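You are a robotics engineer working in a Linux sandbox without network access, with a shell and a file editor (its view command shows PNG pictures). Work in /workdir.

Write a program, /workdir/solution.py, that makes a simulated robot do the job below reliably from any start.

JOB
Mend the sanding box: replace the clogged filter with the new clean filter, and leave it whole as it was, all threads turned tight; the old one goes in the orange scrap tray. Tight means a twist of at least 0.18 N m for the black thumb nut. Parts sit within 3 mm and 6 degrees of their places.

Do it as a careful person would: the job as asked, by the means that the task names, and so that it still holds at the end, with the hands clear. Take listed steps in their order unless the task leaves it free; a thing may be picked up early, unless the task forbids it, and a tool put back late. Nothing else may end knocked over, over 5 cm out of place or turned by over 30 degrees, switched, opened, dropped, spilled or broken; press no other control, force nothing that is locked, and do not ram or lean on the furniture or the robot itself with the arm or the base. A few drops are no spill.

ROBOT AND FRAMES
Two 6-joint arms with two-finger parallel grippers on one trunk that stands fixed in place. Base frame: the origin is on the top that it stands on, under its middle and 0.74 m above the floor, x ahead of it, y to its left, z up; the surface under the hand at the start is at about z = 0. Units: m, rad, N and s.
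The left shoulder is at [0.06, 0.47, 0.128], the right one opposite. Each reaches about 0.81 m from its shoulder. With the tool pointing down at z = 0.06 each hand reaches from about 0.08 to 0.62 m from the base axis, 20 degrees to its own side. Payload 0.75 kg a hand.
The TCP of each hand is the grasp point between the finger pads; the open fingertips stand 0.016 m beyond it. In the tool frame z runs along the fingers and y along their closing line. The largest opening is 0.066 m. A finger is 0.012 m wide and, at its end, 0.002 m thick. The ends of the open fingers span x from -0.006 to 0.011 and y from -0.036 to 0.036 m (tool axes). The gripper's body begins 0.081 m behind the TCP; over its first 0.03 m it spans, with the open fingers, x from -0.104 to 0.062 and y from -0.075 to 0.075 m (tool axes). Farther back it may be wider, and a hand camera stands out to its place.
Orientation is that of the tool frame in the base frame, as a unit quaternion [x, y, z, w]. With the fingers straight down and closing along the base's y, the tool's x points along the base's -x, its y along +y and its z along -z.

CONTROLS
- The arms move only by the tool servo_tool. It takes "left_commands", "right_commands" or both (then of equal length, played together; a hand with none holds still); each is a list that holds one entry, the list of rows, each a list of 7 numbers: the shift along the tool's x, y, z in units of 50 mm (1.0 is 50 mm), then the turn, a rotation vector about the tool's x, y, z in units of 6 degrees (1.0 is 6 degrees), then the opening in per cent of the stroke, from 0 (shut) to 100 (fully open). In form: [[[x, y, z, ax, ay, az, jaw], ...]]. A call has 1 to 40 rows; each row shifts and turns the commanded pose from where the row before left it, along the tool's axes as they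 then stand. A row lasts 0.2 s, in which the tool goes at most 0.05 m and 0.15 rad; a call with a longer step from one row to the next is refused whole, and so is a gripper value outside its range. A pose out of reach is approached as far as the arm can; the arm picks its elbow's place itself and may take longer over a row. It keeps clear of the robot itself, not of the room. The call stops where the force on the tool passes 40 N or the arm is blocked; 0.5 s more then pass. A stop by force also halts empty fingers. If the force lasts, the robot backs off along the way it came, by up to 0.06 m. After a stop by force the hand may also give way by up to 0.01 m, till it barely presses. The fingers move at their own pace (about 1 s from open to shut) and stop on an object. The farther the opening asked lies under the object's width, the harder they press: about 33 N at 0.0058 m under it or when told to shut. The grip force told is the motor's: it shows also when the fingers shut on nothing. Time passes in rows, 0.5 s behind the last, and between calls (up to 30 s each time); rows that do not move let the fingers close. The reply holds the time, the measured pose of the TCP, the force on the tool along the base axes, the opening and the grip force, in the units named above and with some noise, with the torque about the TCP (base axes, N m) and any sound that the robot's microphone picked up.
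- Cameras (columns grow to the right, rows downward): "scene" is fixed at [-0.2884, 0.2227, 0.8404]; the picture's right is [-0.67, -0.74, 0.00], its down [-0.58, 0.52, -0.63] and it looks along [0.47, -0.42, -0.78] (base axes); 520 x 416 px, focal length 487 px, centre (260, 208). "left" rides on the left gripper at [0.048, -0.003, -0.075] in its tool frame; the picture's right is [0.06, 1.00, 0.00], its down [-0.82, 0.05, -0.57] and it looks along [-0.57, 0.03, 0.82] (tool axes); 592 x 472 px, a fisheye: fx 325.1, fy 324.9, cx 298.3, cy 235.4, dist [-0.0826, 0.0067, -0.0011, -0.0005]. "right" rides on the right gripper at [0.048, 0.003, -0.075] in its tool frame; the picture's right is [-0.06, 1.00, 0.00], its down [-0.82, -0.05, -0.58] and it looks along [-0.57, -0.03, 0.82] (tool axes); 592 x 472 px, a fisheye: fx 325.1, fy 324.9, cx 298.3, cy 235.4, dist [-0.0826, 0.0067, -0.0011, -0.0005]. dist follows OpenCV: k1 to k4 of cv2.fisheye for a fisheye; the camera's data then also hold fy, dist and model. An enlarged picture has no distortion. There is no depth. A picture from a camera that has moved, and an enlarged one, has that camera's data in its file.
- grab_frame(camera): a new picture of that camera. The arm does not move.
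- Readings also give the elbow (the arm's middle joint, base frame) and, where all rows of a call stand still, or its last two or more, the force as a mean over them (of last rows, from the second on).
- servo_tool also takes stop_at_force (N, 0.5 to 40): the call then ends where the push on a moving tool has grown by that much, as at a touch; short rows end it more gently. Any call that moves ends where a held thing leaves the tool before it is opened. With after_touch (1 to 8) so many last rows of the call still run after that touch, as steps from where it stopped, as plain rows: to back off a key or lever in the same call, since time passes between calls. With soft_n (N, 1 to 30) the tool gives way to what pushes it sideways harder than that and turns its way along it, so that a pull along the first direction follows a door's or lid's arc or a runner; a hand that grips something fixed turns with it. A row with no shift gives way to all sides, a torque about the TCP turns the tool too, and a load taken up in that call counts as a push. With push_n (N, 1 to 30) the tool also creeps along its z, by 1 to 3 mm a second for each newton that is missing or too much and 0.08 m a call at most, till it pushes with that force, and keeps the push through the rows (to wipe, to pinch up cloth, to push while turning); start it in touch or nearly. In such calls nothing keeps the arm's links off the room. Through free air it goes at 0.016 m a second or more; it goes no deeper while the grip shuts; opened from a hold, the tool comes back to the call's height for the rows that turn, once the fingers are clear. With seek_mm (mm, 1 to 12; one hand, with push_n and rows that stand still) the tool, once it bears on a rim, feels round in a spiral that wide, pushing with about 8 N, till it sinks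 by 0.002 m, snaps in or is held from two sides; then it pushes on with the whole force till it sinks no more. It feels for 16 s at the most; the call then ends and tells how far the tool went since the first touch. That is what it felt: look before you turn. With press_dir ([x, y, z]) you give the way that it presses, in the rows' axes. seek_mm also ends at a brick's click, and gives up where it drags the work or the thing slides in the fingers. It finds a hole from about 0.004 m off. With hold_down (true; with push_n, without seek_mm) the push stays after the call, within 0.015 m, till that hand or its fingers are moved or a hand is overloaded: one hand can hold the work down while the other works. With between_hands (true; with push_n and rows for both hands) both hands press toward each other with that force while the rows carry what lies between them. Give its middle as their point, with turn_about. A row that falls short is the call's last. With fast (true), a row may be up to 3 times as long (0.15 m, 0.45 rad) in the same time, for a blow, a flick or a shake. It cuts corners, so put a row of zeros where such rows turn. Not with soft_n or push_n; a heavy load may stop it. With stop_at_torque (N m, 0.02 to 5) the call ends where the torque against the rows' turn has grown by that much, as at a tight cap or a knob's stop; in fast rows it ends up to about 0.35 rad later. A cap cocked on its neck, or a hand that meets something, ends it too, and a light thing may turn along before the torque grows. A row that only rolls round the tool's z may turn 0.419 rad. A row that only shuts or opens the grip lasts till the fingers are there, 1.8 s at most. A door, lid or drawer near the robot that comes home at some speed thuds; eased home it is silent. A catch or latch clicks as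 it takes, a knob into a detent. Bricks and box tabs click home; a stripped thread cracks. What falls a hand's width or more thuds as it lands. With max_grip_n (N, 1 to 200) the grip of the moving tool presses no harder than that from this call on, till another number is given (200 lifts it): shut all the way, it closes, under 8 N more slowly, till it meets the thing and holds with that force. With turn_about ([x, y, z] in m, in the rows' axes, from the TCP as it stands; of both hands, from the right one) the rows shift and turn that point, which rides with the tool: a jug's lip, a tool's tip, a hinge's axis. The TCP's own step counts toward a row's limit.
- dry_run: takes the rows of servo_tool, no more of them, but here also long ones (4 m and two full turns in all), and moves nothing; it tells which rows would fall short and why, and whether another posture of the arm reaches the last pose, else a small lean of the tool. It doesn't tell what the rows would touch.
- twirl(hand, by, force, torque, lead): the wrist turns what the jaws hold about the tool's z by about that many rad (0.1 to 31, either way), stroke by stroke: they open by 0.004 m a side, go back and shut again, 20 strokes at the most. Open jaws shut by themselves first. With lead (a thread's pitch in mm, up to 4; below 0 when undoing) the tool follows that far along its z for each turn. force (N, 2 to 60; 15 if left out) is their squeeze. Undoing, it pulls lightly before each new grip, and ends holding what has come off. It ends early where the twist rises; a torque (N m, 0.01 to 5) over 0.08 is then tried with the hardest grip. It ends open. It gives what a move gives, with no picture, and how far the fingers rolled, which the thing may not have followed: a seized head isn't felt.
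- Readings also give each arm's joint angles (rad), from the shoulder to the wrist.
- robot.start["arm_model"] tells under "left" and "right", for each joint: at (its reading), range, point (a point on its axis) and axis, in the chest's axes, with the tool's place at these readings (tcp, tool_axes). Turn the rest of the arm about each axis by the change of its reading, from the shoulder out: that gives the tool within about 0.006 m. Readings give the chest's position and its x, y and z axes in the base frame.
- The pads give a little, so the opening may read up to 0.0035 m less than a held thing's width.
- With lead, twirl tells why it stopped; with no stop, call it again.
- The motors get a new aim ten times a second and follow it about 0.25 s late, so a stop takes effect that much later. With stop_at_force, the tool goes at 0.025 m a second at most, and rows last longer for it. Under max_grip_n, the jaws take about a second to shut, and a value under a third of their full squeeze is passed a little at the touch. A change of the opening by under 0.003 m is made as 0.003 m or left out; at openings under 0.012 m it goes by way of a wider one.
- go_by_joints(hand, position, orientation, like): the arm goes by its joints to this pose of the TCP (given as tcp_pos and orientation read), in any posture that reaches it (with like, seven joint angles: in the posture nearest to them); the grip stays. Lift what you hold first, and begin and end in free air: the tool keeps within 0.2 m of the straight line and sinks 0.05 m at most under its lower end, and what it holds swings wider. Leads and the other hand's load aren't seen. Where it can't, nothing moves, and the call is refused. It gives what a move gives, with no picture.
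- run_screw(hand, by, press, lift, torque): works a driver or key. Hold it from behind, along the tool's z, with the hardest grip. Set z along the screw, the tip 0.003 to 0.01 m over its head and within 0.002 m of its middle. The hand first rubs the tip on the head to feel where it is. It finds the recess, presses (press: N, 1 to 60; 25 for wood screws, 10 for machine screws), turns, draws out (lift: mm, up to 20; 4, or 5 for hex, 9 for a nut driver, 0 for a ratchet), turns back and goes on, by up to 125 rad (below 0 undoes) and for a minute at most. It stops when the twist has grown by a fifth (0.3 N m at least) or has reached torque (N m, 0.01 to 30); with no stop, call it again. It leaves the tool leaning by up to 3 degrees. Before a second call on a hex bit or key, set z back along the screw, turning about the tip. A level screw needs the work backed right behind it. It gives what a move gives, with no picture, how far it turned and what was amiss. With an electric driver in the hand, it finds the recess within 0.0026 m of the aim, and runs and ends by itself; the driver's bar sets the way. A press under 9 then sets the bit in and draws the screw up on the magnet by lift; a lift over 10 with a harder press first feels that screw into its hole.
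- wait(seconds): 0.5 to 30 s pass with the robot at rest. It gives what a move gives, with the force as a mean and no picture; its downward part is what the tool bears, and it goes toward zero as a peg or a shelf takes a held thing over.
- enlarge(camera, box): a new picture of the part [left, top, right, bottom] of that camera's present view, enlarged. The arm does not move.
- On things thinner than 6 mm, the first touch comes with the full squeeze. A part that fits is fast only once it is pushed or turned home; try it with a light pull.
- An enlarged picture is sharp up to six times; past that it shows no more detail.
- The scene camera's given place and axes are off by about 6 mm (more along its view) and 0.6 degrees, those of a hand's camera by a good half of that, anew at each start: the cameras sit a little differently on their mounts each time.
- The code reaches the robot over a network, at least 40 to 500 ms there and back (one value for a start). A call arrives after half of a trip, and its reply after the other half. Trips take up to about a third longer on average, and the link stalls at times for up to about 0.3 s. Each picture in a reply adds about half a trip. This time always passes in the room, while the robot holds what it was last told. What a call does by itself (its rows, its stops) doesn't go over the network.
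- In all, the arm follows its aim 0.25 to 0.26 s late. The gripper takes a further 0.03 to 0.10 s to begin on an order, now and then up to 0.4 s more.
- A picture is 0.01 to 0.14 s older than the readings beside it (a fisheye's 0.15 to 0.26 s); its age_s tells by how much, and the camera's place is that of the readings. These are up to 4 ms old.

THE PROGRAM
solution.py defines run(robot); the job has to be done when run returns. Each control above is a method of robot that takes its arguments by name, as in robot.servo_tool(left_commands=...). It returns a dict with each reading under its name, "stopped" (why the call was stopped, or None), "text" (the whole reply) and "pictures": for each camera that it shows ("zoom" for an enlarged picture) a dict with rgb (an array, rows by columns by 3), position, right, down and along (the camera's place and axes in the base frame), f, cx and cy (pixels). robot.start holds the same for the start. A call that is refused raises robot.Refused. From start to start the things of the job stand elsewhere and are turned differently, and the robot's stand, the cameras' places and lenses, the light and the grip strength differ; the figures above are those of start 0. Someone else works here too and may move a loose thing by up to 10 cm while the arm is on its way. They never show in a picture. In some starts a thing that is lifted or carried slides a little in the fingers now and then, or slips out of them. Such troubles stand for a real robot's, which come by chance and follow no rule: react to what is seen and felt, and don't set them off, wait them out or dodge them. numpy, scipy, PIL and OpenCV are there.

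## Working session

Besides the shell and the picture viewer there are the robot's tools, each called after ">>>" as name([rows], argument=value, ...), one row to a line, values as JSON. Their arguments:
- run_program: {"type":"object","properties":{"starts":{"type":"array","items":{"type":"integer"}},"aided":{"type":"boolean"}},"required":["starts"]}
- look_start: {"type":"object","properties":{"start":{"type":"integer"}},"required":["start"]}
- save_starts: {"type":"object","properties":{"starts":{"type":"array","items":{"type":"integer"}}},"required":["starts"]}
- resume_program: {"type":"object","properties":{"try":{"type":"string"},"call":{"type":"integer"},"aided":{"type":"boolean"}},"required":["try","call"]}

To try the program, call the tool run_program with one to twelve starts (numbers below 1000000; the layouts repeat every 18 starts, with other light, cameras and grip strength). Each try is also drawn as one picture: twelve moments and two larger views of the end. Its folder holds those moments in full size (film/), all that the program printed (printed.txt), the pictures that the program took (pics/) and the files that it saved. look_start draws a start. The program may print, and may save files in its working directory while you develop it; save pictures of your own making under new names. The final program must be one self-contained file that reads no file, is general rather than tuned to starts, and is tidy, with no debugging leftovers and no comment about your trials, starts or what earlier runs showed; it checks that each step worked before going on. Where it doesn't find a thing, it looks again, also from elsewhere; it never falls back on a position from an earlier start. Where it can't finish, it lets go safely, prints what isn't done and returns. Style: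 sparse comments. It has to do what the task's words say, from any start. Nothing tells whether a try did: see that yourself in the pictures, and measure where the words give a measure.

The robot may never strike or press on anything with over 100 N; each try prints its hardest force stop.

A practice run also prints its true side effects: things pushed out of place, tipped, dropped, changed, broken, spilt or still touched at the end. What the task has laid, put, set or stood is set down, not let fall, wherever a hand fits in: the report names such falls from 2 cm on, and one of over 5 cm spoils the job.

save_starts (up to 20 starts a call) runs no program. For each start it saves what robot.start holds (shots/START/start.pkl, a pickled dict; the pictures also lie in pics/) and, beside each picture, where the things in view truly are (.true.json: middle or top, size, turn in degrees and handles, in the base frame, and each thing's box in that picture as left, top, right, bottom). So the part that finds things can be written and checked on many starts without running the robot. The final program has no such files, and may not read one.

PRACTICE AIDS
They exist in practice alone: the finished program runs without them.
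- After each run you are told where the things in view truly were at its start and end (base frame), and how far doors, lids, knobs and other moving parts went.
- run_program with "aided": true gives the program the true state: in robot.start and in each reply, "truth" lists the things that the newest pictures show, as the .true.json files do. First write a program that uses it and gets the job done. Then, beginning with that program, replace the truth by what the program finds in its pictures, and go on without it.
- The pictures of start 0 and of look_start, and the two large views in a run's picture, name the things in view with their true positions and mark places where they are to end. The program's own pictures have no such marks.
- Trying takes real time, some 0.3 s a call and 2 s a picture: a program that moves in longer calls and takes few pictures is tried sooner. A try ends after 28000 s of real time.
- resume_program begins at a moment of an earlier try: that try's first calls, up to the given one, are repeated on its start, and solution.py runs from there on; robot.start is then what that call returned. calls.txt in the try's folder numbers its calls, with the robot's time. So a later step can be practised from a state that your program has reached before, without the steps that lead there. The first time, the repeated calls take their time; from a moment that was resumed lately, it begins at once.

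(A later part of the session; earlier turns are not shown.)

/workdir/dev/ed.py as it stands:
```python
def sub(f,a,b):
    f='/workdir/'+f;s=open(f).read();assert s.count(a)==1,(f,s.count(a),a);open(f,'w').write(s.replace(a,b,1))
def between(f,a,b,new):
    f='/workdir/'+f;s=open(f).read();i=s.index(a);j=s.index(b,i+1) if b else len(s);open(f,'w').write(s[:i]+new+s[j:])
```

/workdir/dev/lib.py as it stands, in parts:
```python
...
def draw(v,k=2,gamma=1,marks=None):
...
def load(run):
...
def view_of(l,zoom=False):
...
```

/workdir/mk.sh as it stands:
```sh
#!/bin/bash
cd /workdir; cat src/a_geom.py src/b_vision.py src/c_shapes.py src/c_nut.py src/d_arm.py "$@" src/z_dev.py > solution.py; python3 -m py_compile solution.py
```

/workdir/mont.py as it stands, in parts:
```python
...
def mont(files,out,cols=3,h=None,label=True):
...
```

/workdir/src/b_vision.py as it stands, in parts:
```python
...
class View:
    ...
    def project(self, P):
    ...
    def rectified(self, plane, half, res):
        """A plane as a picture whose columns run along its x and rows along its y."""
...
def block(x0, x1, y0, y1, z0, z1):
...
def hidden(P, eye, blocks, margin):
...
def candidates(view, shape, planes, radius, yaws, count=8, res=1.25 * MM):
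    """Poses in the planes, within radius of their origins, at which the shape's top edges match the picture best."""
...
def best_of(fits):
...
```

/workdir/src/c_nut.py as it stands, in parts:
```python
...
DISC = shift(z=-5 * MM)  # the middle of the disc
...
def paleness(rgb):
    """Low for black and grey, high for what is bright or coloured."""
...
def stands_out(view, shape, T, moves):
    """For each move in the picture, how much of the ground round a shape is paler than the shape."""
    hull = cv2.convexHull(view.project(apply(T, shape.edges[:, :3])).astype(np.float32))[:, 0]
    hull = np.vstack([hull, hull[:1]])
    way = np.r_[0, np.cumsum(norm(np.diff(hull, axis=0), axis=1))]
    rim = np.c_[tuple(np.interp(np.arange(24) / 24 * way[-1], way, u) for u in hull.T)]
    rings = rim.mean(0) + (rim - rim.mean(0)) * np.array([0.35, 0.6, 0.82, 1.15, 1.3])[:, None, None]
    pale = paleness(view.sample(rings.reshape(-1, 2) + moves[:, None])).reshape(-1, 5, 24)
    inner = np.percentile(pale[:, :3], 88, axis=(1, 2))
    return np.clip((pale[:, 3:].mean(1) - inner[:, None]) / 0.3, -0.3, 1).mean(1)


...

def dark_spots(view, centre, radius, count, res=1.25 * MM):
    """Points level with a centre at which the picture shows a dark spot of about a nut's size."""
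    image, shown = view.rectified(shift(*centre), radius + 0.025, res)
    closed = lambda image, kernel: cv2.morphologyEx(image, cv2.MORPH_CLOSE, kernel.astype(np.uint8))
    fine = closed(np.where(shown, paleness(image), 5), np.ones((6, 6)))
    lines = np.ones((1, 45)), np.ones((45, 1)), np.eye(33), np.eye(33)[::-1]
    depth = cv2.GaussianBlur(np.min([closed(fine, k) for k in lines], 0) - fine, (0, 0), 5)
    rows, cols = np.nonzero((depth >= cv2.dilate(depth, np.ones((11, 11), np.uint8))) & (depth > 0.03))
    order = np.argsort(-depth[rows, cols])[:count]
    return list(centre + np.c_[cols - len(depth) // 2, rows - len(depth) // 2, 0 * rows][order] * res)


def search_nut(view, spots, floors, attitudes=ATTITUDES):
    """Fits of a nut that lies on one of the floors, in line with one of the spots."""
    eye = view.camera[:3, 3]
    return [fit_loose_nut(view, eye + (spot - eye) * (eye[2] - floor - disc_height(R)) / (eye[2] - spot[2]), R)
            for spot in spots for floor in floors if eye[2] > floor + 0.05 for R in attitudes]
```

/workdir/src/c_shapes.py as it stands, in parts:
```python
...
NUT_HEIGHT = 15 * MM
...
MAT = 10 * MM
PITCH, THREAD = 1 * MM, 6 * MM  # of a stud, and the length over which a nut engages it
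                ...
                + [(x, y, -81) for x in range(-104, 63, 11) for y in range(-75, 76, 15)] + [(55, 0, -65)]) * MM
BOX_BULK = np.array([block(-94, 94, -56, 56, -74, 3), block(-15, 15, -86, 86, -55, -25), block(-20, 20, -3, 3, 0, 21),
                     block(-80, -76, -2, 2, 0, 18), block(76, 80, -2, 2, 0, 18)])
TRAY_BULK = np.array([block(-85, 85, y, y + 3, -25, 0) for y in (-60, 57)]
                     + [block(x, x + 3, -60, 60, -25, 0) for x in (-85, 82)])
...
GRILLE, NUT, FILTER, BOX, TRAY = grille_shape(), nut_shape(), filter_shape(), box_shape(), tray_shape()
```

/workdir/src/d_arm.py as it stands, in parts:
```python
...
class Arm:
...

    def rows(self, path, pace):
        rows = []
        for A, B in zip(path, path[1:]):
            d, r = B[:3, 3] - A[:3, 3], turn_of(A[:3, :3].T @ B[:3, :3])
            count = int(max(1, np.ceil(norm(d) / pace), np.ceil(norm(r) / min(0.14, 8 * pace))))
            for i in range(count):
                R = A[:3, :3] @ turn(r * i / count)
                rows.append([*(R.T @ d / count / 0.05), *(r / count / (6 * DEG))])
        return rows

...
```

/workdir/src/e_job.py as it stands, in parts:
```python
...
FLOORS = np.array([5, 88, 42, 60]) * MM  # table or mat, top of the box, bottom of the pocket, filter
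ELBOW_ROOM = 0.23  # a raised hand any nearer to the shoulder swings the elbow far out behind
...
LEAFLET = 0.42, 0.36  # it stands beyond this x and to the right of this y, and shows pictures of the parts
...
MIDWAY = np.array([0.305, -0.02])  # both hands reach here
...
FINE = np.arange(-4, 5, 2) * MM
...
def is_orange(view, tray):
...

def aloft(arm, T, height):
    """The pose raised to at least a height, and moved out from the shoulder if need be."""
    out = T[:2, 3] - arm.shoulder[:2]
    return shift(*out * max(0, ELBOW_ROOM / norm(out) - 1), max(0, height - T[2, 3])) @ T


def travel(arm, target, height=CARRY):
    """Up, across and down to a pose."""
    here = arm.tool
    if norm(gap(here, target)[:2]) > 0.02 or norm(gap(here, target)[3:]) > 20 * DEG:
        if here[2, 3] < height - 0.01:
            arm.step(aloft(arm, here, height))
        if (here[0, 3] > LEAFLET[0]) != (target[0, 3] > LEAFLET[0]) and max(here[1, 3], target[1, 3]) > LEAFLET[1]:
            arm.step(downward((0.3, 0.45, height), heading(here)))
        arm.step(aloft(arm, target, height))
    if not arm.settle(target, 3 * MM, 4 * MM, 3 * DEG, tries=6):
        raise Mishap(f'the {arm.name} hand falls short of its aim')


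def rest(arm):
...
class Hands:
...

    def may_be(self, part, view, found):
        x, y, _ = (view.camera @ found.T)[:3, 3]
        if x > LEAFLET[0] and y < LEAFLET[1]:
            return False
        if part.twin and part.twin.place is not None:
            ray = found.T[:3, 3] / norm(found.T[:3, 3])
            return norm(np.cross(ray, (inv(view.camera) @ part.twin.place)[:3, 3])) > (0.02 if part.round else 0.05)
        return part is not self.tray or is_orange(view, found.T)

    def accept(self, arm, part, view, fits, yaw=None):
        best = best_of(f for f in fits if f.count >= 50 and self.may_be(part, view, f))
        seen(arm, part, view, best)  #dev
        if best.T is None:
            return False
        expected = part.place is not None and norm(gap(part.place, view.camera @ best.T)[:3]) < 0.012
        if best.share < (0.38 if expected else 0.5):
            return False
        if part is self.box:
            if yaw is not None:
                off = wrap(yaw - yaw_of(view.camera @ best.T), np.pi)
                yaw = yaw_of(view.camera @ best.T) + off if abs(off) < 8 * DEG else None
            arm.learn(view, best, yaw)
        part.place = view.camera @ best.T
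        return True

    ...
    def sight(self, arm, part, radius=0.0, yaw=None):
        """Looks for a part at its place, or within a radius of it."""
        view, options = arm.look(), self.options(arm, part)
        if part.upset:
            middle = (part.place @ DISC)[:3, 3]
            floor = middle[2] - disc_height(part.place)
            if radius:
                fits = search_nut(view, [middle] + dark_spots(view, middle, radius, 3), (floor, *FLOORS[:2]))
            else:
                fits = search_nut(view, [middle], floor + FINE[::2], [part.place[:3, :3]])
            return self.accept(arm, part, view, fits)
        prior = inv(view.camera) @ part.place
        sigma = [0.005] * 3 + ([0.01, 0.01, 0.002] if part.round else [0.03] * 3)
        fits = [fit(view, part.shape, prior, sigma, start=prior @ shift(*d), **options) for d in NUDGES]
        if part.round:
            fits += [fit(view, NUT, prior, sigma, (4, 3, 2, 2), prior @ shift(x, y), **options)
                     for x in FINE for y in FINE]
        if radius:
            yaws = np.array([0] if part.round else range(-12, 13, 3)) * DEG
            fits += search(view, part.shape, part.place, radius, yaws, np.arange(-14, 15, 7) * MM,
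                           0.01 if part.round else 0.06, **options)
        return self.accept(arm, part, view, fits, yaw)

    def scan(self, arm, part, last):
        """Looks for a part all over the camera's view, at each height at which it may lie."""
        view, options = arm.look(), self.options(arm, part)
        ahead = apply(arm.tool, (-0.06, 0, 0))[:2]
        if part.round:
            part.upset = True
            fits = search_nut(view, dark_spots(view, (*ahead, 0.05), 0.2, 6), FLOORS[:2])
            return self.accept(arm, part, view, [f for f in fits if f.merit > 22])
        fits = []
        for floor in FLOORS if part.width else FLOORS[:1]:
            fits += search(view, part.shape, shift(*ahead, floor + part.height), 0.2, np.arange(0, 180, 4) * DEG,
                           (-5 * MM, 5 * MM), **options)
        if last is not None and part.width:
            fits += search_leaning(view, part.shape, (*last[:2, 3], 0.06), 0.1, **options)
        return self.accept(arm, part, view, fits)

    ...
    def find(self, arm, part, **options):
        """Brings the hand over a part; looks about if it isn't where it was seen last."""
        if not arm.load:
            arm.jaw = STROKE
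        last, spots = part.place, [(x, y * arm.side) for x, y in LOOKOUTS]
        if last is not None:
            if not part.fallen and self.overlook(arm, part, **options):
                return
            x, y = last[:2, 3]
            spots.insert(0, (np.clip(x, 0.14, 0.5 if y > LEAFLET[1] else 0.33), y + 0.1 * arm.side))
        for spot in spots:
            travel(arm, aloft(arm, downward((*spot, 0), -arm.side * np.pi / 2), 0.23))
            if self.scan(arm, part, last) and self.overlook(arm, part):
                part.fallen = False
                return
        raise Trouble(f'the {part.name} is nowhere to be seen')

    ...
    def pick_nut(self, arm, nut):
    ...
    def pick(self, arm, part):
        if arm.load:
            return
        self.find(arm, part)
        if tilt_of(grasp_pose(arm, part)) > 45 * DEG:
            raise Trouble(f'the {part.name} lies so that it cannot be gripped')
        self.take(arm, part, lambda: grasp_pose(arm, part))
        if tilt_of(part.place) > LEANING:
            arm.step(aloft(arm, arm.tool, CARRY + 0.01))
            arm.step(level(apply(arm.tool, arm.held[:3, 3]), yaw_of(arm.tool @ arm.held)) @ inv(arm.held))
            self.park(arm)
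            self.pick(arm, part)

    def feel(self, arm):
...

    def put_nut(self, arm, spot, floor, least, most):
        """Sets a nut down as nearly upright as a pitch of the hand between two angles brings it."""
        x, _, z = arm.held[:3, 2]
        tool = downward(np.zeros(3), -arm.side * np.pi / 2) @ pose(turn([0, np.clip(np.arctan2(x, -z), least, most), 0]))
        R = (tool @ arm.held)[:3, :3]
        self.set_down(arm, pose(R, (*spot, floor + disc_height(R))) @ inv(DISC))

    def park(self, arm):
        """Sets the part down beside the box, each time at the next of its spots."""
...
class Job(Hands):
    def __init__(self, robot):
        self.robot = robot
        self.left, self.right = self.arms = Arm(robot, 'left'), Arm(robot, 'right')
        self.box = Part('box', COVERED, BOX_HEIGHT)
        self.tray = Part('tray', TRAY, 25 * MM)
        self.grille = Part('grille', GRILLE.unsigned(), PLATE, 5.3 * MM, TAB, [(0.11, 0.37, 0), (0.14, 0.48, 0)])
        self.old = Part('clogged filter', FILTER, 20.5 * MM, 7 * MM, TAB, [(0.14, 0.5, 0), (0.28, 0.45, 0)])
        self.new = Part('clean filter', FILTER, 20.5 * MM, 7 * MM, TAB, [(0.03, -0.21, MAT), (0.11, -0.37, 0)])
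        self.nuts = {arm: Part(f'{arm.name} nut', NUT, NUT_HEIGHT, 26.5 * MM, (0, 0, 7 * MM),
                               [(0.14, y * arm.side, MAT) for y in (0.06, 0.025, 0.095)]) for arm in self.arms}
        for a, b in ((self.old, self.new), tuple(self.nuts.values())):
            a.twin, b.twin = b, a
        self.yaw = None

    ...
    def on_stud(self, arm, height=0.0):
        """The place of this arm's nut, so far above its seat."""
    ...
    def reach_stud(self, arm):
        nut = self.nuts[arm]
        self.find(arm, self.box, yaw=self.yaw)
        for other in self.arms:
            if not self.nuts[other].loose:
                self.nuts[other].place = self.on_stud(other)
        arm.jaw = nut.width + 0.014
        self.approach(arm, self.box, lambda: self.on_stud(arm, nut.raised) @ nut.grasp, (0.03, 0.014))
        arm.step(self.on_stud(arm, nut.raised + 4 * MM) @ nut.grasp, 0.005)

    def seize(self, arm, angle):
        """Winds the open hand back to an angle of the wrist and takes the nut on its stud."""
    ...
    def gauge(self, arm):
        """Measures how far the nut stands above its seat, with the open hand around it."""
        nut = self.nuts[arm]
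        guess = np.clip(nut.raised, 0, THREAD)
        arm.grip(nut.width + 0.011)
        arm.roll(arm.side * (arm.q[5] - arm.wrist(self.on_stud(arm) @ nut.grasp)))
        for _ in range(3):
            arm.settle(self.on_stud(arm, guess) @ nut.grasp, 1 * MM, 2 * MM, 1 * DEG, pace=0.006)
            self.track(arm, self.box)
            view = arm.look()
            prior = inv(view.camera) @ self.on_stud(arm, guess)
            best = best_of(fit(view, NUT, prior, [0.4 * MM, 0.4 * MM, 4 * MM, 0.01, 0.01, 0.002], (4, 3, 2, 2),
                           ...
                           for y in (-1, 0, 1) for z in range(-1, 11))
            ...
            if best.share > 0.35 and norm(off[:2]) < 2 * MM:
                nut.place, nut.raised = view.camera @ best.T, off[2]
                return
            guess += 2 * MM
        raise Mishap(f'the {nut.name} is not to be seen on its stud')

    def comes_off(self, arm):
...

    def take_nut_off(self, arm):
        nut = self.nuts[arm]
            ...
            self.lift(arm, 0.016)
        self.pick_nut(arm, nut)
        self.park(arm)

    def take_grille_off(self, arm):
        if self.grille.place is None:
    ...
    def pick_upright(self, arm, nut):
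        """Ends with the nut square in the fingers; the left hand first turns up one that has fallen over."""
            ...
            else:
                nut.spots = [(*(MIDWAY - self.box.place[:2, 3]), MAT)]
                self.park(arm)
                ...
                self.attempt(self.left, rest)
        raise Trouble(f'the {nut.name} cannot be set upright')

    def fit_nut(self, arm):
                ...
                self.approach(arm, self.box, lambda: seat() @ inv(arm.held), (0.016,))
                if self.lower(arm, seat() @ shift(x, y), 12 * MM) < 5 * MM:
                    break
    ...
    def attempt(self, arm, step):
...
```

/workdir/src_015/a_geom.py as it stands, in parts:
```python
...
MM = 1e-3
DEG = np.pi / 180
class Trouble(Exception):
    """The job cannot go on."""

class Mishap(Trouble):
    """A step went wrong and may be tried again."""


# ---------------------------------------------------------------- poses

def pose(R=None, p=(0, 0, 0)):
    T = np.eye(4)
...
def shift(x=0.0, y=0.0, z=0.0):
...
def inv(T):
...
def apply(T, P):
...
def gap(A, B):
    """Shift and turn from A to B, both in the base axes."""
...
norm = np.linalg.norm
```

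```bash
cd /workdir && cat > dev/t12.py <<'E'
exec(open('/workdir/dev/lib.py').read())
import time
cases=[]
for r in sorted(glob.glob('/workdir/runs/01[56]_*')):
    r=os.path.basename(r)
    for l in load(r):
        if 'nut' in l.get('part','') and (l['camera']@inv(l['mount']))[2,3]>0.22: cases.append((r,l))
for r,l in cases[int(sys.argv[1])::int(sys.argv[2])]:
    v=view_of(l);t=time.time()
    c=np.r_[apply(v.tool,(-0.06,0,0))[:2],0.05];sh=np.array([.06,.47 if l['n']=='left' else -.47])
    planes=[shift(*c[:2],f+.015) for f in (.005,.088)]
    S=dark_spots(v,c,0.2,10)+[(T@DISC)[:3,3] for T in candidates(v,NUT,planes,0.2,[0],6)]
    F=search_nut(v,S,(0.005,0.088))
    bx=[t_ for t_ in l['truth'] if t_['name']=='sanding box'];by=bx[0]['centre'][1] if bx else -0.045
    def ok(f):
        p=(v.camera@f.T)[:3,3];return norm(p[:2]-sh)<.55 and p[0]>.05 and not (p[0]>.42 and p[1]<.36)
    F=[f for f in F if ok(f) and f.count>=50 and f.share>.5]
    nuts=[t_ for t_ in l['truth'] if t_['name']=='black thumb nut' and norm(t_['centre'][:2]-sh)<.55]
    marks=[n['centre'] for n in nuts]+[(.231,by,.045),(.16,by,.096)]
    def who(f):
        uv=v.project((f.T@DISC)[:3,3])
        d=[norm(uv-v.project(apply(inv(v.camera),m))) for m in marks]
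        return int(np.argmin(d)) if min(d)<28 else -1
    out=[]
    W_=[who(f) for f in F]
    for k in list(range(len(marks)))+[-1]:
        b=best_of(f for f,w in zip(F,W_) if w==k)
        tr='junk' if k<0 else 'T%d%s' %(nuts[k]['tilt'],'h'*(nuts[k]['centre'][2]>.06)) if k<len(nuts) else ('port','tab')[k-len(nuts)]
        if b.T is None:
            if tr[0]=='T':out.append(tr+':-')
            continue
        W=v.camera@b.T@DISC
        out.append('%s %.2f m%.0f'%(tr,b.share,b.merit)+(' t%.0f%s'%(np.arccos(W[2,2])/DEG,'h'*int(W[2,3]>.06)) if tr[0]=='T' else ''))
    print(r[2]+r[9:],l['call'],'%.0fs'%(time.time()-t),'|'.join(out),flush=True)
E
(python3 dev/t12.py 0 2 > /tmp/k1 & python3 dev/t12.py 1 2 > /tmp/k2; wait); sort -k1,1 -k2,2n /tmp/k1 /tmp/k2 | cut -c1-120 | awk 'NF>3'
```

```text
51 210 8s T90h 0.76 m42 t93h|port 0.55 m20|tab 0.54 m18|junk 0.69 m30
51 212 9s T90h 0.87 m47 t90h|port 0.59 m27|junk 0.74 m41
51 214 8s T90h 0.60 m40 t90h|port 0.59 m26|tab 0.57 m18|junk 0.62 m31
51 218 8s T90h:-|junk 0.70 m44
51 221 8s T90h 0.67 m37 t90h|tab 0.51 m9|junk 0.59 m22
51 767 8s T0 0.75 m50 t0|tab 0.61 m2
51 770 9s T0 0.80 m66 t0|port 0.55 m20|junk 0.52 m24
51 772 9s T0 0.82 m68 t0|tab 0.56 m20|junk 0.57 m18
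51 776 8s T0:-|junk 0.65 m4
51 779 8s T0 0.80 m65 t0|junk 0.57 m13
51 781 9s T0:-|tab 0.65 m28|junk 0.80 m18
51 783 9s T0 0.67 m40 t1
527 211 8s T0 0.79 m64 t1|T180 0.70 m62 t180|junk 0.63 m21
527 665 9s T0 0.83 m61 t0|tab 0.50 m3|junk 0.53 m18
527 819 8s T0h 0.72 m16 t0h|T180h 0.78 m54 t180h|port 0.52 m24|tab 0.71 m36|junk 0.65 m15
529 104 8s T0 0.78 m54 t1
529 238 9s T0 0.82 m65 t1|T33h 0.70 m36 t35h|port 0.56 m22|junk 0.64 m27
529 240 8s T0 0.83 m67 t1|T33h 0.62 m28 t34h|port 0.55 m30|tab 0.56 m27|junk 0.58 m20
529 243 8s T0:-|T33h 0.70 m35 t34h|port 0.52 m3|tab 0.58 m26|junk 0.64 m35
529 248 7s T0 0.71 m48 t2|T33h 0.73 m43 t35h|junk 0.59 m17
529 251 8s T0 0.83 m61 t1|T33h:-|tab 0.54 m3|junk 0.60 m21
529 255 9s T0 0.83 m42 t1|T33h 0.73 m47 t35h|tab 0.57 m19|junk 0.73 m6
529 257 9s T0 0.71 m43 t2|T33h:-|port 0.59 m28|junk 0.62 m14
529 259 9s T0 0.80 m55 t0|T33h:-|port 0.55 m13|tab 0.53 m8|junk 0.76 m7
529 266 7s T0:-|T33h:-|junk 0.59 m9
532 97 8s T180h 0.64 m46 t180h|port 0.53 m21|tab 0.54 m8|junk 0.56 m6
532 99 7s T180h 0.60 m46 t179h|port 0.53 m22|junk 0.52 m9
532 102 8s T180h 0.68 m60 t180h|tab 0.59 m16
532 106 8s T180h:-|junk 0.69 m5
532 109 8s T180h 0.60 m44 t180h|junk 0.54 m4
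532 111 8s T180h 0.68 m55 t179h|tab 0.59 m22
533 106 8s T0h 0.64 m32 t1h|port 0.53 m20|tab 0.54 m14|junk 0.63 m5
533 132 8s T180h 0.60 m22 t179h|junk 0.51 m2
533 134 8s T180h 0.60 m40 t179h|port 0.52 m22|junk 0.55 m13
533 136 8s T180h:-|port 0.52 m17|tab 0.58 m18|junk 0.51 m13
533 140 7s T180h:-|junk 0.66 m4
533 143 8s T180h 0.58 m41 t179h|junk 0.53 m7
533 145 8s T180h 0.64 m30 t180h|tab 0.51 m17|junk 0.56 m8
533 147 8s T180h 0.70 m55 t180h
54 105 8s T0h 0.74 m36 t1h|tab 0.69 m5|junk 0.68 m14
61 210 8s T0 0.80 m53 t1|tab 0.50 m10|junk 0.58 m21
61 429 8s T0 0.80 m55 t1|junk 0.53 m25
627 108 8s T0h 0.75 m47 t2h|port 0.54 m4|tab 0.60 m7|junk 0.63 m5
627 248 8s T0 0.81 m66 t1|T180 0.75 m70 t179|tab 0.50 m7|junk 0.67 m5
627 324 8s T0 0.82 m60 t0|junk 0.53 m6
627 534 8s T0h 0.54 m14 t1h|T180 0.74 m71 t179|port 0.50 m20|junk 0.54 m5
629 99 8s T0h 0.68 m34 t1h|port 0.53 m21|tab 0.57 m13|junk 0.57 m4
629 232 8s T0 0.78 m58 t1|T0 0.74 m47 t0|junk 0.64 m19
629 301 8s T90 0.62 m38 t96h|tab 0.55 m18
629 510 8s T0h 0.70 m33 t1h|T0h 0.71 m32 t1h|tab 0.68 m29|junk 0.62 m26
632 246 8s T0 0.74 m49 t0|port 0.53 m11|tab 0.51 m3
632 651 8s T0h 0.74 m45 t0h|T180 0.68 m57 t179|junk 0.53 m5
633 107 8s T0h 0.65 m33 t1h|port 0.51 m3|tab 0.51 m3
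633 234 8s T0 0.82 m68 t0|T0h 0.73 m25 t1h|junk 0.66 m20
633 236 8s T0 0.74 m52 t1|T0h 0.63 m13 t1h|tab 0.57 m27|junk 0.59 m20
633 314 8s T0h 0.70 m7 t1h|tab 0.52 m18|junk 0.62 m5
633 316 7s T0h 0.69 m14 t88h|port 0.58 m15|junk 0.52 m7
633 318 7s T0h 0.60 m14 t89h|junk 0.55 m14
633 322 7s T0h:-|junk 0.58 m4
633 325 7s T0h 0.59 m8 t1h|junk 0.56 m7
633 327 8s T0h 0.59 m5 t1h|tab 0.57 m16|junk 0.54 m8
633 329 8s T0h 0.62 m13 t1h
633 331 8s T0h 0.62 m8 t0h|port 0.51 m20|junk 0.61 m5
64 374 8s T0h 0.70 m46 t1h|T0 0.76 m47 t0|tab 0.53 m5|junk 0.66 m16
```

```bash
cd /workdir && sed -e 's/if .nut. in l.get(.part.,..) and (l\[.camera.\]@inv(l\[.mount.\]))\[2,3\]>0.22: cases.append((r,l))/if 0.155<(l["camera"]@inv(l["mount"]))[2,3]<0.22 and not l["load"] and ("nut" in l.get("part","") or l.get("part")=="box") and any(t["name"]=="black thumb nut" and t["centre"][2]>.06 and (abs(t["centre"][0]-.16)>.004 or t["tilt"]>5) for t in l["truth"]): cases.append((r,l))/' -e 's/c,0.2,10/c,0.12,6/; s/planes,0.2,\[0\],6/planes,0.12,[0],4/; s/ and norm(t_\[.centre.\]\[:2\]-sh)<.55//; s/min(d)<28/min(d)<40/' dev/t12.py > dev/t20.py; (python3 dev/t20.py 0 2 > /tmp/k1 & python3 dev/t20.py 1 2 > /tmp/k2; wait); sort -k1,1 -k2,2n /tmp/k1 /tmp/k2 | cut -c1-120 | awk 'NF>3'
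```

```text
51 216 8s T0:-|T90h:-|junk 0.53 m3
51 223 8s T0:-|T90h:-|tab 0.51 m3|junk 0.56 m9
51 294 6s T0 0.76 m51 t1|T90h 0.52 m15 t90h|junk 0.80 m8
527 821 6s T0h 0.70 m23 t0h|T180h 0.76 m47 t180h|port 0.56 m22|tab 0.65 m30|junk 0.63 m11
529 253 7s T0 0.77 m52 t0|T33h 0.63 m20 t35h|junk 0.67 m8
529 261 8s T0 0.79 m55 t1|T33h:-|junk 0.59 m10
532 113 6s T180h 0.66 m48 t179h|T0h:-|port 0.60 m4|tab 0.54 m17
532 128 6s T180h 0.69 m51 t179h|T0h:-|port 0.56 m25|tab 0.60 m15
532 143 6s T180h 0.69 m51 t180h|T0h:-|port 0.54 m24|tab 0.57 m11
532 159 5s T180h 0.70 m54 t179h|T0h:-|port 0.55 m26|tab 0.58 m13
532 175 6s T180h 0.69 m52 t179h|T0h:-|port 0.53 m23|tab 0.52 m13
533 149 6s T180h 0.66 m32 t180h|T0h:-|port 0.54 m13
533 169 6s T180h 0.67 m31 t179h|T0h:-|port 0.54 m14
533 187 5s T180h 0.69 m35 t180h|T0h:-|port 0.55 m14
533 206 5s T180h 0.68 m34 t179h|T0h:-|port 0.54 m14|junk 0.62 m2
629 508 6s T0h 0.72 m40 t1h|T0h 0.71 m30 t1h|junk 0.65 m9
629 513 6s T0h 0.58 m38 t180h|T0h 0.77 m35 t1h|port 0.51 m23|tab 0.64 m31|junk 0.62 m11
633 105 6s T0h 0.75 m35 t2h|T0h:-|tab 0.66 m26|junk 0.69 m4
633 109 5s T0h 0.69 m34 t0h|T0h:-|port 0.55 m24|tab 0.57 m13|junk 0.56 m3
633 111 8s T0h 0.77 m39 t2h|T0h:-|tab 0.63 m22|junk 0.64 m13
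633 232 7s T0 0.71 m40 t1|T0h 0.75 m39 t1h|tab 0.68 m28|junk 0.75 m7
633 238 6s T0:-|T0h 0.74 m42 t1h|tab 0.67 m28|junk 0.76 m6
633 312 6s T0h 0.57 m9 t90h|T0 0.52 m9 t35h|junk 0.63 m5
633 348 6s T0h 0.66 m5 t1h|T0:-|port 0.59 m4|junk 0.61 m5
633 361 6s T0h 0.57 m11 t91h|T0:-|port 0.60 m4|junk 0.62 m8
633 374 6s T0h 0.58 m12 t90h|T0:-|junk 0.61 m4
633 388 6s T0h 0.56 m7 t90h|T0:-|junk 0.59 m4
```

```bash
cd /workdir && python3 - <<'E'
exec(open('/workdir/dev/lib.py').read())
k=0
for r,cs in (('016_start33',(312,314,325)),('015_start29',(253,261)),('015_start1',(216,223,294))):
  for l in load(r):
    if l['call'] not in cs: continue
    v=view_of(l);im=draw(v,2,1,[]);n=[t['centre'] for t in l['truth'] if t['name']=='black thumb nut' and t['centre'][2]>.06][0]
    uv=v.project(apply(inv(v.camera),n)).astype(int)
    cv2.imwrite('/tmp/c%d.png'%k,im[max(0,2*uv[1]-150):2*uv[1]+150,max(0,2*uv[0]-150):2*uv[0]+150]);k+=1
os.system('python3 mont.py 4 300 /tmp/c[0-7].png')
E
```

```text
(no output)
```

View /tmp/m.png

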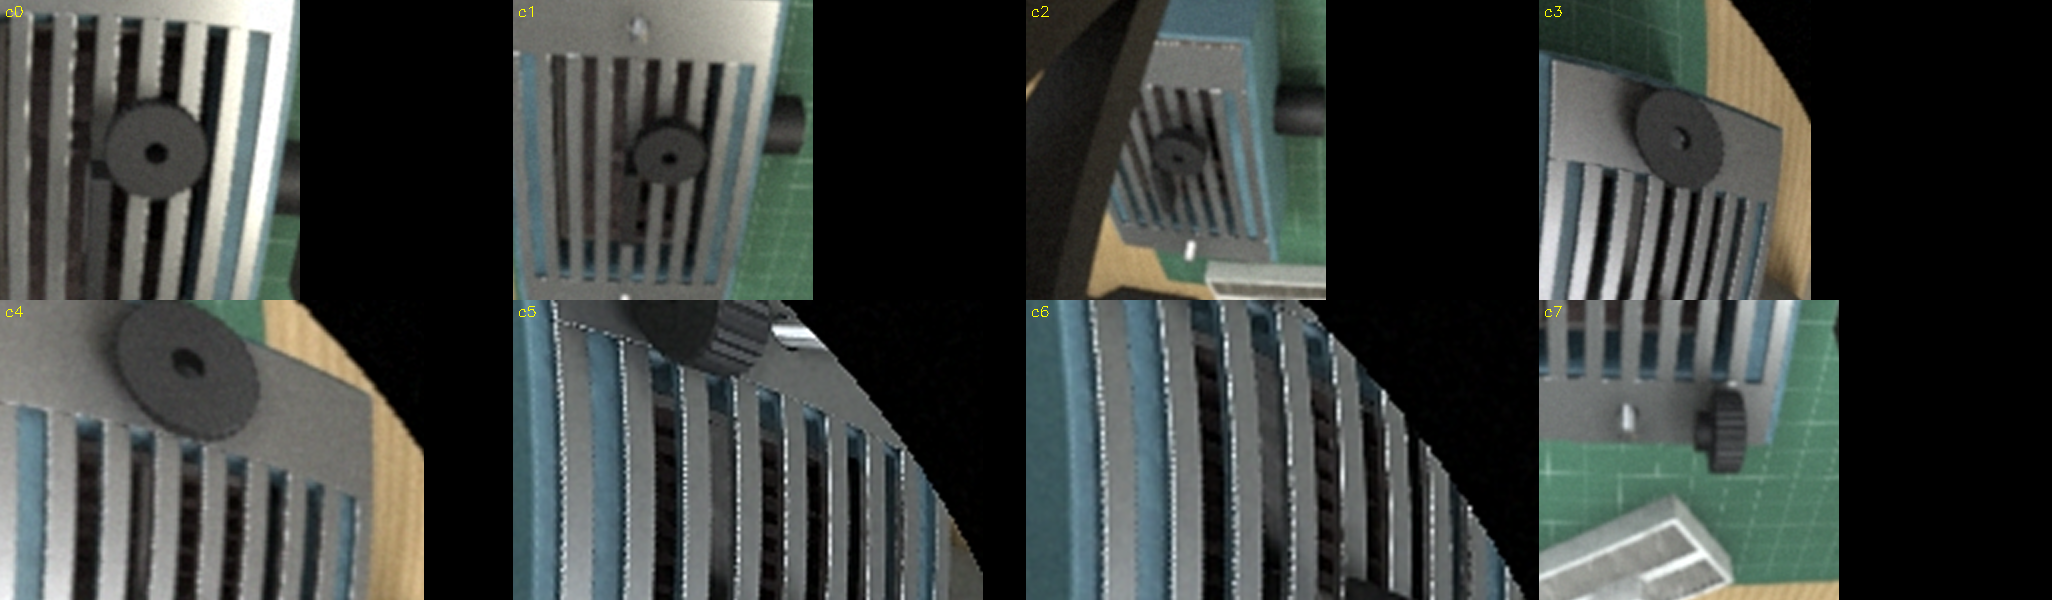

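```bash
cd /workdir && python3 - <<'E'
exec(open('dev/ed.py').read())
sub('src/c_nut.py',"""    return np.clip((pale[:, 3:].mean(1) - inner[:, None]) / 0.3, -0.3, 1).mean(1)""","""    ground = pale[:, 3:].reshape(-1, 2, 8, 3).max((1, 3))
    return np.clip((ground - inner[:, None] - 0.05) / 0.3, -0.3, 1).mean(1)""")
E
(python3 dev/t20.py 0 2 > /tmp/k1 & python3 dev/t20.py 1 2 > /tmp/k2; wait); sort -k1,1 -k2,2n /tmp/k1 /tmp/k2 | cut -c1-120 | awk 'NF>3' | grep -v "^532 1[2-9]\|^533 1[6-9]"; (python3 dev/t12.py 0 2 > /tmp/k1 & python3 dev/t12.py 1 2 > /tmp/k2; wait); sort -k1,1 -k2,2n /tmp/k1 /tmp/k2 | cut -c1-120 | awk 'NF>3' | grep "^6\|^529"
```

```text
51 216 8s T0:-|T90h 0.53 m9 t90h|tab 0.50 m3|junk 0.68 m17
51 223 8s T0:-|T90h:-|tab 0.50 m2|junk 0.59 m9
51 294 6s T0 0.76 m51 t1|T90h:-|junk 0.66 m11
527 821 6s T0h 0.70 m37 t1h|T180h 0.76 m72 t180h|port 0.56 m29|tab 0.65 m45|junk 0.64 m14
529 253 7s T0 0.77 m52 t0|T33h 0.57 m25 t35h|junk 0.67 m14
529 261 7s T0 0.79 m55 t1|T33h:-|junk 0.60 m9
532 113 5s T180h 0.66 m53 t179h|T0h:-|port 0.50 m18|tab 0.58 m31
533 149 5s T180h 0.66 m46 t180h|T0h:-|port 0.55 m18
533 206 5s T180h 0.68 m48 t179h|T0h:-|port 0.54 m18|junk 0.54 m3
629 508 6s T0h 0.72 m48 t1h|T0h 0.71 m44 t1h|junk 0.66 m12
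629 513 6s T0h 0.70 m43 t1h|T0h 0.77 m50 t1h|port 0.52 m26|tab 0.63 m41|junk 0.62 m14
633 105 6s T0h 0.75 m46 t2h|T0h:-|tab 0.66 m38|junk 0.66 m10
633 109 5s T0h 0.69 m39 t0h|T0h:-|port 0.55 m30|tab 0.57 m23|junk 0.56 m5
633 111 8s T0h 0.77 m52 t2h|T0h:-|tab 0.63 m41|junk 0.64 m23
633 232 7s T0 0.71 m45 t1|T0h 0.75 m48 t1h|tab 0.72 m54|junk 0.76 m7
633 238 6s T0:-|T0h 0.74 m47 t1h|tab 0.65 m43|junk 0.56 m3
633 312 6s T0h 0.70 m29 t1h|T0 0.50 m11 t35h|junk 0.63 m10
633 348 6s T0h 0.65 m25 t1h|T0:-|junk 0.60 m8
633 361 6s T0h 0.71 m31 t1h|T0:-|junk 0.64 m17
633 374 6s T0h 0.67 m27 t1h|T0:-|junk 0.61 m10
633 388 6s T0h 0.69 m29 t1h|T0:-|junk 0.59 m9
529 104 8s T0 0.78 m54 t1
529 238 9s T0 0.82 m67 t1|T33h 0.70 m49 t35h|port 0.56 m28|junk 0.65 m35
529 240 8s T0 0.83 m71 t1|T33h 0.63 m39 t34h|port 0.55 m32|tab 0.62 m39|junk 0.61 m30
529 243 8s T0:-|T33h 0.70 m49 t34h|port 0.52 m3|tab 0.62 m41|junk 0.64 m43
529 248 7s T0 0.71 m51 t2|T33h 0.73 m54 t35h|junk 0.59 m19
529 251 8s T0 0.83 m61 t1|T33h:-|tab 0.51 m7|junk 0.60 m31
529 255 8s T0 0.83 m50 t1|T33h 0.73 m54 t35h|tab 0.60 m38|junk 0.73 m6
529 257 9s T0 0.71 m44 t2|T33h:-|port 0.59 m33|junk 0.60 m15
529 259 8s T0 0.80 m57 t0|T33h:-|port 0.55 m18|tab 0.81 m18|junk 0.55 m14
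529 266 7s T0:-|T33h:-|junk 0.53 m15
61 210 8s T0 0.80 m56 t1|junk 0.56 m25
61 429 8s T0 0.80 m57 t1|junk 0.53 m29
627 108 8s T0h 0.74 m51 t2h|port 0.54 m4|tab 0.63 m19|junk 0.63 m5
627 248 8s T0 0.81 m66 t1|T180 0.74 m70 t179|tab 0.52 m15|junk 0.68 m5
627 324 8s T0 0.82 m60 t0|junk 0.53 m12
627 534 8s T0h 0.55 m24 t1h|T180 0.74 m71 t179|port 0.52 m25
629 99 8s T0h 0.68 m39 t1h|port 0.53 m28|tab 0.57 m25|junk 0.60 m4
629 232 8s T0 0.78 m61 t1|T0 0.74 m48 t0|junk 0.64 m34
629 301 8s T90 0.62 m39 t96h|port 0.52 m28|tab 0.55 m30|junk 0.52 m7
629 510 8s T0h 0.70 m39 t1h|T0h 0.71 m44 t1h|port 0.52 m4|tab 0.68 m49|junk 0.62 m37
632 246 8s T0 0.74 m49 t0|port 0.51 m14
632 651 8s T0h 0.74 m52 t0h|T180 0.68 m59 t179|junk 0.52 m9
633 107 8s T0h 0.65 m41 t1h|port 0.52 m3|tab 0.51 m5
633 234 8s T0 0.82 m68 t0|T0h 0.74 m34 t1h|junk 0.58 m24
633 236 8s T0 0.74 m56 t1|T0h 0.63 m23 t1h|tab 0.57 m34|junk 0.61 m25
633 314 8s T0h 0.69 m35 t1h|tab 0.52 m23|junk 0.61 m16
633 316 7s T0h 0.69 m20 t88h|port 0.58 m17|junk 0.52 m13
633 318 8s T0h 0.56 m19 t91h|junk 0.55 m17
633 322 8s T0h:-|junk 0.60 m4
633 325 8s T0h 0.58 m32 t1h|junk 0.56 m16
633 327 8s T0h 0.59 m29 t1h|tab 0.57 m22|junk 0.63 m17
633 329 8s T0h 0.61 m29 t1h
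633 331 8s T0h 0.62 m26 t0h|port 0.51 m23|junk 0.61 m6
64 374 8s T0h 0.70 m49 t1h|T0 0.76 m49 t0|tab 0.51 m10|junk 0.51 m4
```

```bash
cd /workdir && python3 - <<'E'
s=open('dev/t12.py').read()
s=s.replace("""    for l in load(r):
        if 'nut' in l.get('part','') and (l['camera']@inv(l['mount']))[2,3]>0.22: cases.append((r,l))""","""    box={}
    for l in load(r):
        if l.get('part')=='box' and 'found' in l: box[l['n']]=l['found']
        l['box']=box.get(l['n']);z=(l['camera']@inv(l['mount']))[2,3]
        if r[2]=='6' and l['box'] is not None and not l['load'] and ('nut' in l.get('part','') and z>0.22 or z>.155 and l.get('part') in ('box','left nut','right nut') and any(t["name"]=="black thumb nut" and t["centre"][2]>.06 and (abs(t["centre"][0]-.16)>.004 or t["tilt"]>5 or t['centre'][2]>.098) for t in l["truth"])): cases.append((r,l))""")
s=s.replace("""    F=[f for f in F if ok(f) and""","""    FIT=np.array([block(-22,22,-7,7,3,24),block(-15,15,56,88,-55,-25),block(-15,15,-88,-56,-55,-25)])
    B=inv(l['box'])@v.camera
    F=[f for f in F if not hidden(apply(B,[2*(f.T@DISC)[:3,3]]),B[:3,3],FIT,0)[0]]
    F=[f for f in F if ok(f) and""").replace(" and norm(t_['centre'][:2]-sh)<.55","")
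open('dev/t21.py','w').write(s)
E
(python3 dev/t21.py 0 2 > /tmp/k1 & python3 dev/t21.py 1 2 > /tmp/k2; wait); sort -k1,1 -k2,2n /tmp/k1 /tmp/k2 | cut -c1-120 | awk 'NF>3'
```

```text
61 210 8s T0:-|T0 0.80 m56 t1|junk 0.56 m25
61 429 8s T0h 0.53 m29 t88h|T0 0.80 m57 t1|junk 0.50 m17
627 105 10s T0h 0.91 m53 t0h|T0h:-|junk 0.69 m18
627 108 8s T0h 0.74 m51 t2h|T0h:-|tab 0.52 m10|junk 0.63 m5
627 110 8s T0h 0.76 m51 t0h|T0h:-|tab 0.61 m6|junk 0.64 m18
627 112 10s T0h 0.74 m47 t1h|T0h:-|junk 0.61 m4
627 248 8s T0 0.81 m66 t1|T180 0.74 m70 t179|junk 0.68 m5
627 324 8s T0 0.82 m60 t0|T180:-|junk 0.53 m12
627 534 8s T0h 0.55 m24 t1h|T180 0.74 m71 t179
629 97 10s T0h 0.88 m50 t0h|T0h:-|junk 0.69 m12
629 99 8s T0h 0.68 m39 t1h|T0h:-|port 0.51 m24|tab 0.57 m25|junk 0.60 m4
629 101 8s T0h 0.75 m49 t0h|T0h:-|junk 0.62 m20
629 103 11s T0h 0.75 m46 t2h|T0h:-|junk 0.61 m11
629 232 9s T0 0.78 m61 t1|T0 0.74 m48 t0|junk 0.64 m34
629 301 8s T90 0.62 m39 t96h|T0 0.52 m7 t91h
629 508 10s T0h 0.72 m48 t1h|T0h 0.71 m44 t1h|junk 0.66 m12
629 510 8s T0h 0.70 m39 t1h|T0h 0.71 m44 t1h|port 0.52 m4|junk 0.62 m37
629 513 10s T0h 0.70 m43 t1h|T0h 0.77 m50 t1h|junk 0.62 m14
632 246 8s T0 0.74 m49 t0|T0:-
632 651 8s T0h 0.74 m52 t0h|T180 0.68 m59 t179|junk 0.52 m9
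633 105 9s T0h 0.75 m46 t2h|T0h:-|junk 0.70 m13
633 107 9s T0h 0.65 m41 t1h|T0h:-
633 109 8s T0h 0.69 m39 t0h|T0h:-|junk 0.56 m5
633 111 14s T0h 0.77 m52 t2h|T0h:-|junk 0.63 m22
633 232 10s T0 0.75 m46 t1|T0h 0.75 m48 t1h|junk 0.76 m7
633 234 7s T0 0.82 m68 t0|T0h 0.74 m34 t1h|junk 0.58 m24
633 236 7s T0 0.74 m56 t1|T0h 0.63 m23 t1h|junk 0.61 m25
633 238 9s T0:-|T0h 0.74 m47 t1h|junk 0.75 m7
633 312 9s T0h 0.70 m29 t1h|T0 0.52 m12 t35h|junk 0.63 m10
633 314 8s T0h 0.69 m35 t1h|T0:-|junk 0.61 m16
633 316 7s T0h 0.69 m20 t88h|T0:-|port 0.58 m17|junk 0.52 m13
633 318 8s T0h 0.56 m19 t91h|T0 0.50 m7 t36h|junk 0.55 m17
633 322 8s T0h:-|T0:-|junk 0.60 m4
633 325 8s T0h 0.58 m32 t1h|T0:-|junk 0.56 m16
633 327 9s T0h 0.59 m29 t1h|T0:-|junk 0.63 m17
633 329 8s T0h 0.61 m29 t1h|T0:-
633 331 9s T0h 0.62 m26 t0h|T0:-|junk 0.61 m6
633 348 10s T0h 0.65 m25 t1h|T0:-|junk 0.60 m8
633 361 10s T0h 0.71 m31 t1h|T0 0.51 m11 t34h|junk 0.64 m17
633 374 10s T0h 0.67 m27 t1h|T0:-|junk 0.61 m10
633 388 10s T0h 0.69 m29 t1h|T0:-|junk 0.59 m9
64 374 9s T0h 0.70 m49 t1h|T0 0.76 m49 t0|junk 0.51 m4
```

```bash
cd /workdir && python3 - <<'E'
exec(open('dev/ed.py').read())
f='src/c_shapes.py'
between(f,"BOX_BULK =","TRAY_BULK",'''KNOBS = np.array([block(-20, 20, -3, 3, 3, 21), block(-13, 13, 58, 86, -53, -27),
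                  block(-13, 13, -86, -58, -53, -27)])  # the grille's tab and, on one side or the other, the hose port
BOX_BULK = np.array([block(-94, 94, -56, 56, -74, 3), block(-80, -76, -2, 2, 0, 18), block(76, 80, -2, 2, 0, 18), *KNOBS])
''')
f='src/c_nut.py'
between(f,"def dark_spots(","def search_nut",'''def nut_spots(view, centre, radius, floors, count, res=1.25 * MM):
    """Points at which the picture shows a dark or a round spot of about a nut's size."""
    image, shown = view.rectified(shift(*centre), radius + 0.025, res)
    closed = lambda image, kernel: cv2.morphologyEx(image, cv2.MORPH_CLOSE, kernel.astype(np.uint8))
    fine = closed(np.where(shown, paleness(image), 5), np.ones((6, 6)))
    lines = np.ones((1, 45)), np.ones((45, 1)), np.eye(33), np.eye(33)[::-1]
    depth = cv2.GaussianBlur(np.min([closed(fine, k) for k in lines], 0) - fine, (0, 0), 5)
    rows, cols = np.nonzero((depth >= cv2.dilate(depth, np.ones((11, 11), np.uint8))) & (depth > 0.03))
    order = np.argsort(-depth[rows, cols])[:2 * count]
    dark = centre + np.c_[cols - len(depth) // 2, rows - len(depth) // 2, 0 * rows][order] * res
    planes = [shift(*centre[:2], floor + NUT_HEIGHT) for floor in floors]
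    return [*dark, *((T @ DISC)[:3, 3] for T in candidates(view, NUT, planes, radius, [0], count))]


''')
sub('src/a_geom.py','''class Mishap(Trouble):
    """A step went wrong and may be tried again."""
''','''class Mishap(Trouble):
    """A step went wrong and may be tried again."""


class Lost(Trouble):
    """A hand does not find a part within its reach."""
''')
f='src/d_arm.py'
sub(f,"    def rows(self",'''    def reaches(self, point):
        return norm(point[:2] - self.shoulder[:2]) < 0.555

    def rows(self''')
f='src/e_job.py'
between(f,"def aloft(","def travel(",'''def aloft(arm, T, height):
    """The pose raised to at least a height, and moved out from the shoulder or in to it if need be."""
    out, height = T[:2, 3] - arm.shoulder[:2], max(height, T[2, 3])
    radius = np.clip(norm(out), ELBOW_ROOM, 0.605 - 0.39 * height)
    return shift(*out * (radius / norm(out) - 1), height - T[2, 3]) @ T


''')
between(f,"    def may_be(","    def accept(",'''    def may_be(self, arm, part, view, found):
        """Whether a fit can be the part, and not something that looks like it."""
        eye, point = view.camera[:3, 3], (view.camera @ found.T)[:3, 3]
        ray = (point - eye) / norm(point - eye)
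        if point[0] > LEAFLET[0] and point[1] < LEAFLET[1] or part.round and not arm.reaches(point):
            return False
        if part.upset:
            sight = apply(inv(self.box.place), [eye, eye + 2 * ((view.camera @ found.T @ DISC)[:3, 3] - eye)])
            if hidden(sight[1:], sight[0], KNOBS, 3.5 * MM)[0]:
                return False
        if part.twin and part.twin.place is not None:
            return norm(np.cross(ray, part.twin.place[:3, 3] - eye)) > (0.022 if part.round else 0.05)
        return part is not self.tray or is_orange(view, found.T)

''')
sub(f,"self.may_be(part, view, f))","self.may_be(arm, part, view, f))")
sub(f,"""            if radius:
                fits = search_nut(view, [middle] + dark_spots(view, middle, radius, 3), (floor, *FLOORS[:2]))
            else:
                fits = search_nut(view, [middle], floor + FINE[::2], [part.place[:3, :3]])
            return self.accept(arm, part, view, fits)
""","""            if not radius:
                return self.accept(arm, part, view, search_nut(view, [middle], floor + FINE[::2], [part.place[:3, :3]]))
            spots = [middle, *nut_spots(view, middle, radius, FLOORS[:2], 2)]
            fits = search_nut(view, spots, (floor, *FLOORS[:2]))
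            return self.accept(arm, part, view, [f for f in fits if f.merit > 18])
""")
sub(f,"dark_spots(view, (*ahead, 0.05), 0.2, 6), FLOORS[:2])","nut_spots(view, (*ahead, 0.05), 0.2, FLOORS[:2], 5), FLOORS[:2])")
sub(f,"        raise Trouble(f'the {part.name} is nowhere to be seen')","""        part.place, part.fallen = last, True
        raise Lost(f'the {part.name} is nowhere to be seen')""")
sub(f,"""        if part.round:
            self.put_nut(arm, spot, floor, -22 * DEG, 10 * DEG)""","""        if part.round:
            self.put_nut(arm, spot if arm.reaches(spot) else MIDWAY, floor)""")
sub(f,"def put_nut(self, arm, spot, floor, least, most):","def put_nut(self, arm, spot, floor=MAT, least=-22 * DEG, most=10 * DEG):")
sub(f,"for y in (0.06, 0.025, 0.095)]","for y in (0.09, 0.055, 0.11)]")
sub(f,"""        self.pick_nut(arm, nut)
        self.park(arm)

    def take_grille""","""        self.fetch_nut(arm, nut)
        self.park(arm)

    def take_grille""")
sub(f,"    def take_nut_off(",'''    def call_in(self, arm, pick, nut):
        """Has the other hand pick a nut up and set it down within this one's reach."""
        other = self.left if arm is self.right else self.right
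        rest(arm)
        self.attempt(other, lambda other: (pick(other, nut), self.put_nut(other, MIDWAY)))
        self.attempt(other, rest)

    def fetch_nut(self, arm, nut):
        try:
            self.pick_nut(arm, nut)
        except Lost:
            self.call_in(arm, self.pick_nut, nut)
            self.pick_nut(arm, nut)

    def take_nut_off(''')
sub(f,"""                self.park(arm)
            self.pick_nut(arm, nut)
            if not nut.upset:""","""                self.park(arm)
            self.fetch_nut(arm, nut)
            if not nut.upset:""")
between(f,"                nut.spots = [(*(MIDWAY","        raise Trouble(f'the {nut.name} cannot be set","""                self.put_nut(arm, MIDWAY)
                self.call_in(arm, self.pick_upright, nut)
""")
sub(f,"""        nut = self.nuts[arm]
        if nut.loose:
            seat = lambda: self.on_stud(arm, THREAD)
            self.pick_upright(arm, nut)
            self.find(arm, self.box)
""","""        nut = self.nuts[arm]
        if nut.fallen and not nut.loose:
            self.find(arm, self.box)
            self.find(arm, nut)
            off = gap(self.on_stud(arm), nut.place)
            nut.loose = nut.upset = norm(off[:2]) > 8 * MM or off[2] > THREAD + 5 * MM
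        if nut.loose:
            seat = lambda: self.on_stud(arm, THREAD)
            self.pick_upright(arm, nut)
""")
sub(f,"12 * MM) < 5 * MM:","12 * MM) < 4 * MM:")
sub(f,"""            guess += 2 * MM
""","""            guess += 2 * MM
        nut.fallen = True
""")
sub(f,"""                nut.place, nut.raised = view.camera @ best.T, off[2]
""","""                nut.place, nut.raised, nut.fallen = view.camera @ best.T, off[2], False
""")
E
./mk.sh src/e_job.py && time python3 dev/mock.py
```

```text
11 15 ===== finding the clean filter
17 25 ===== taking off the left nut
104 147 ===== taking off the right nut
191 268 ===== taking off the grille
226 310 ===== putting the clogged filter in the tray
271 365 ===== fitting the clean filter
341 442 ===== fitting the grille
391 499 ===== fitting and tightening the left nut
484 644 ===== fitting and tightening the right nut
570 779 r twist 0.4 []
The sanding box is mended.
real	0m43.371s
user	0m42.213s
sys	0m0.351s
```

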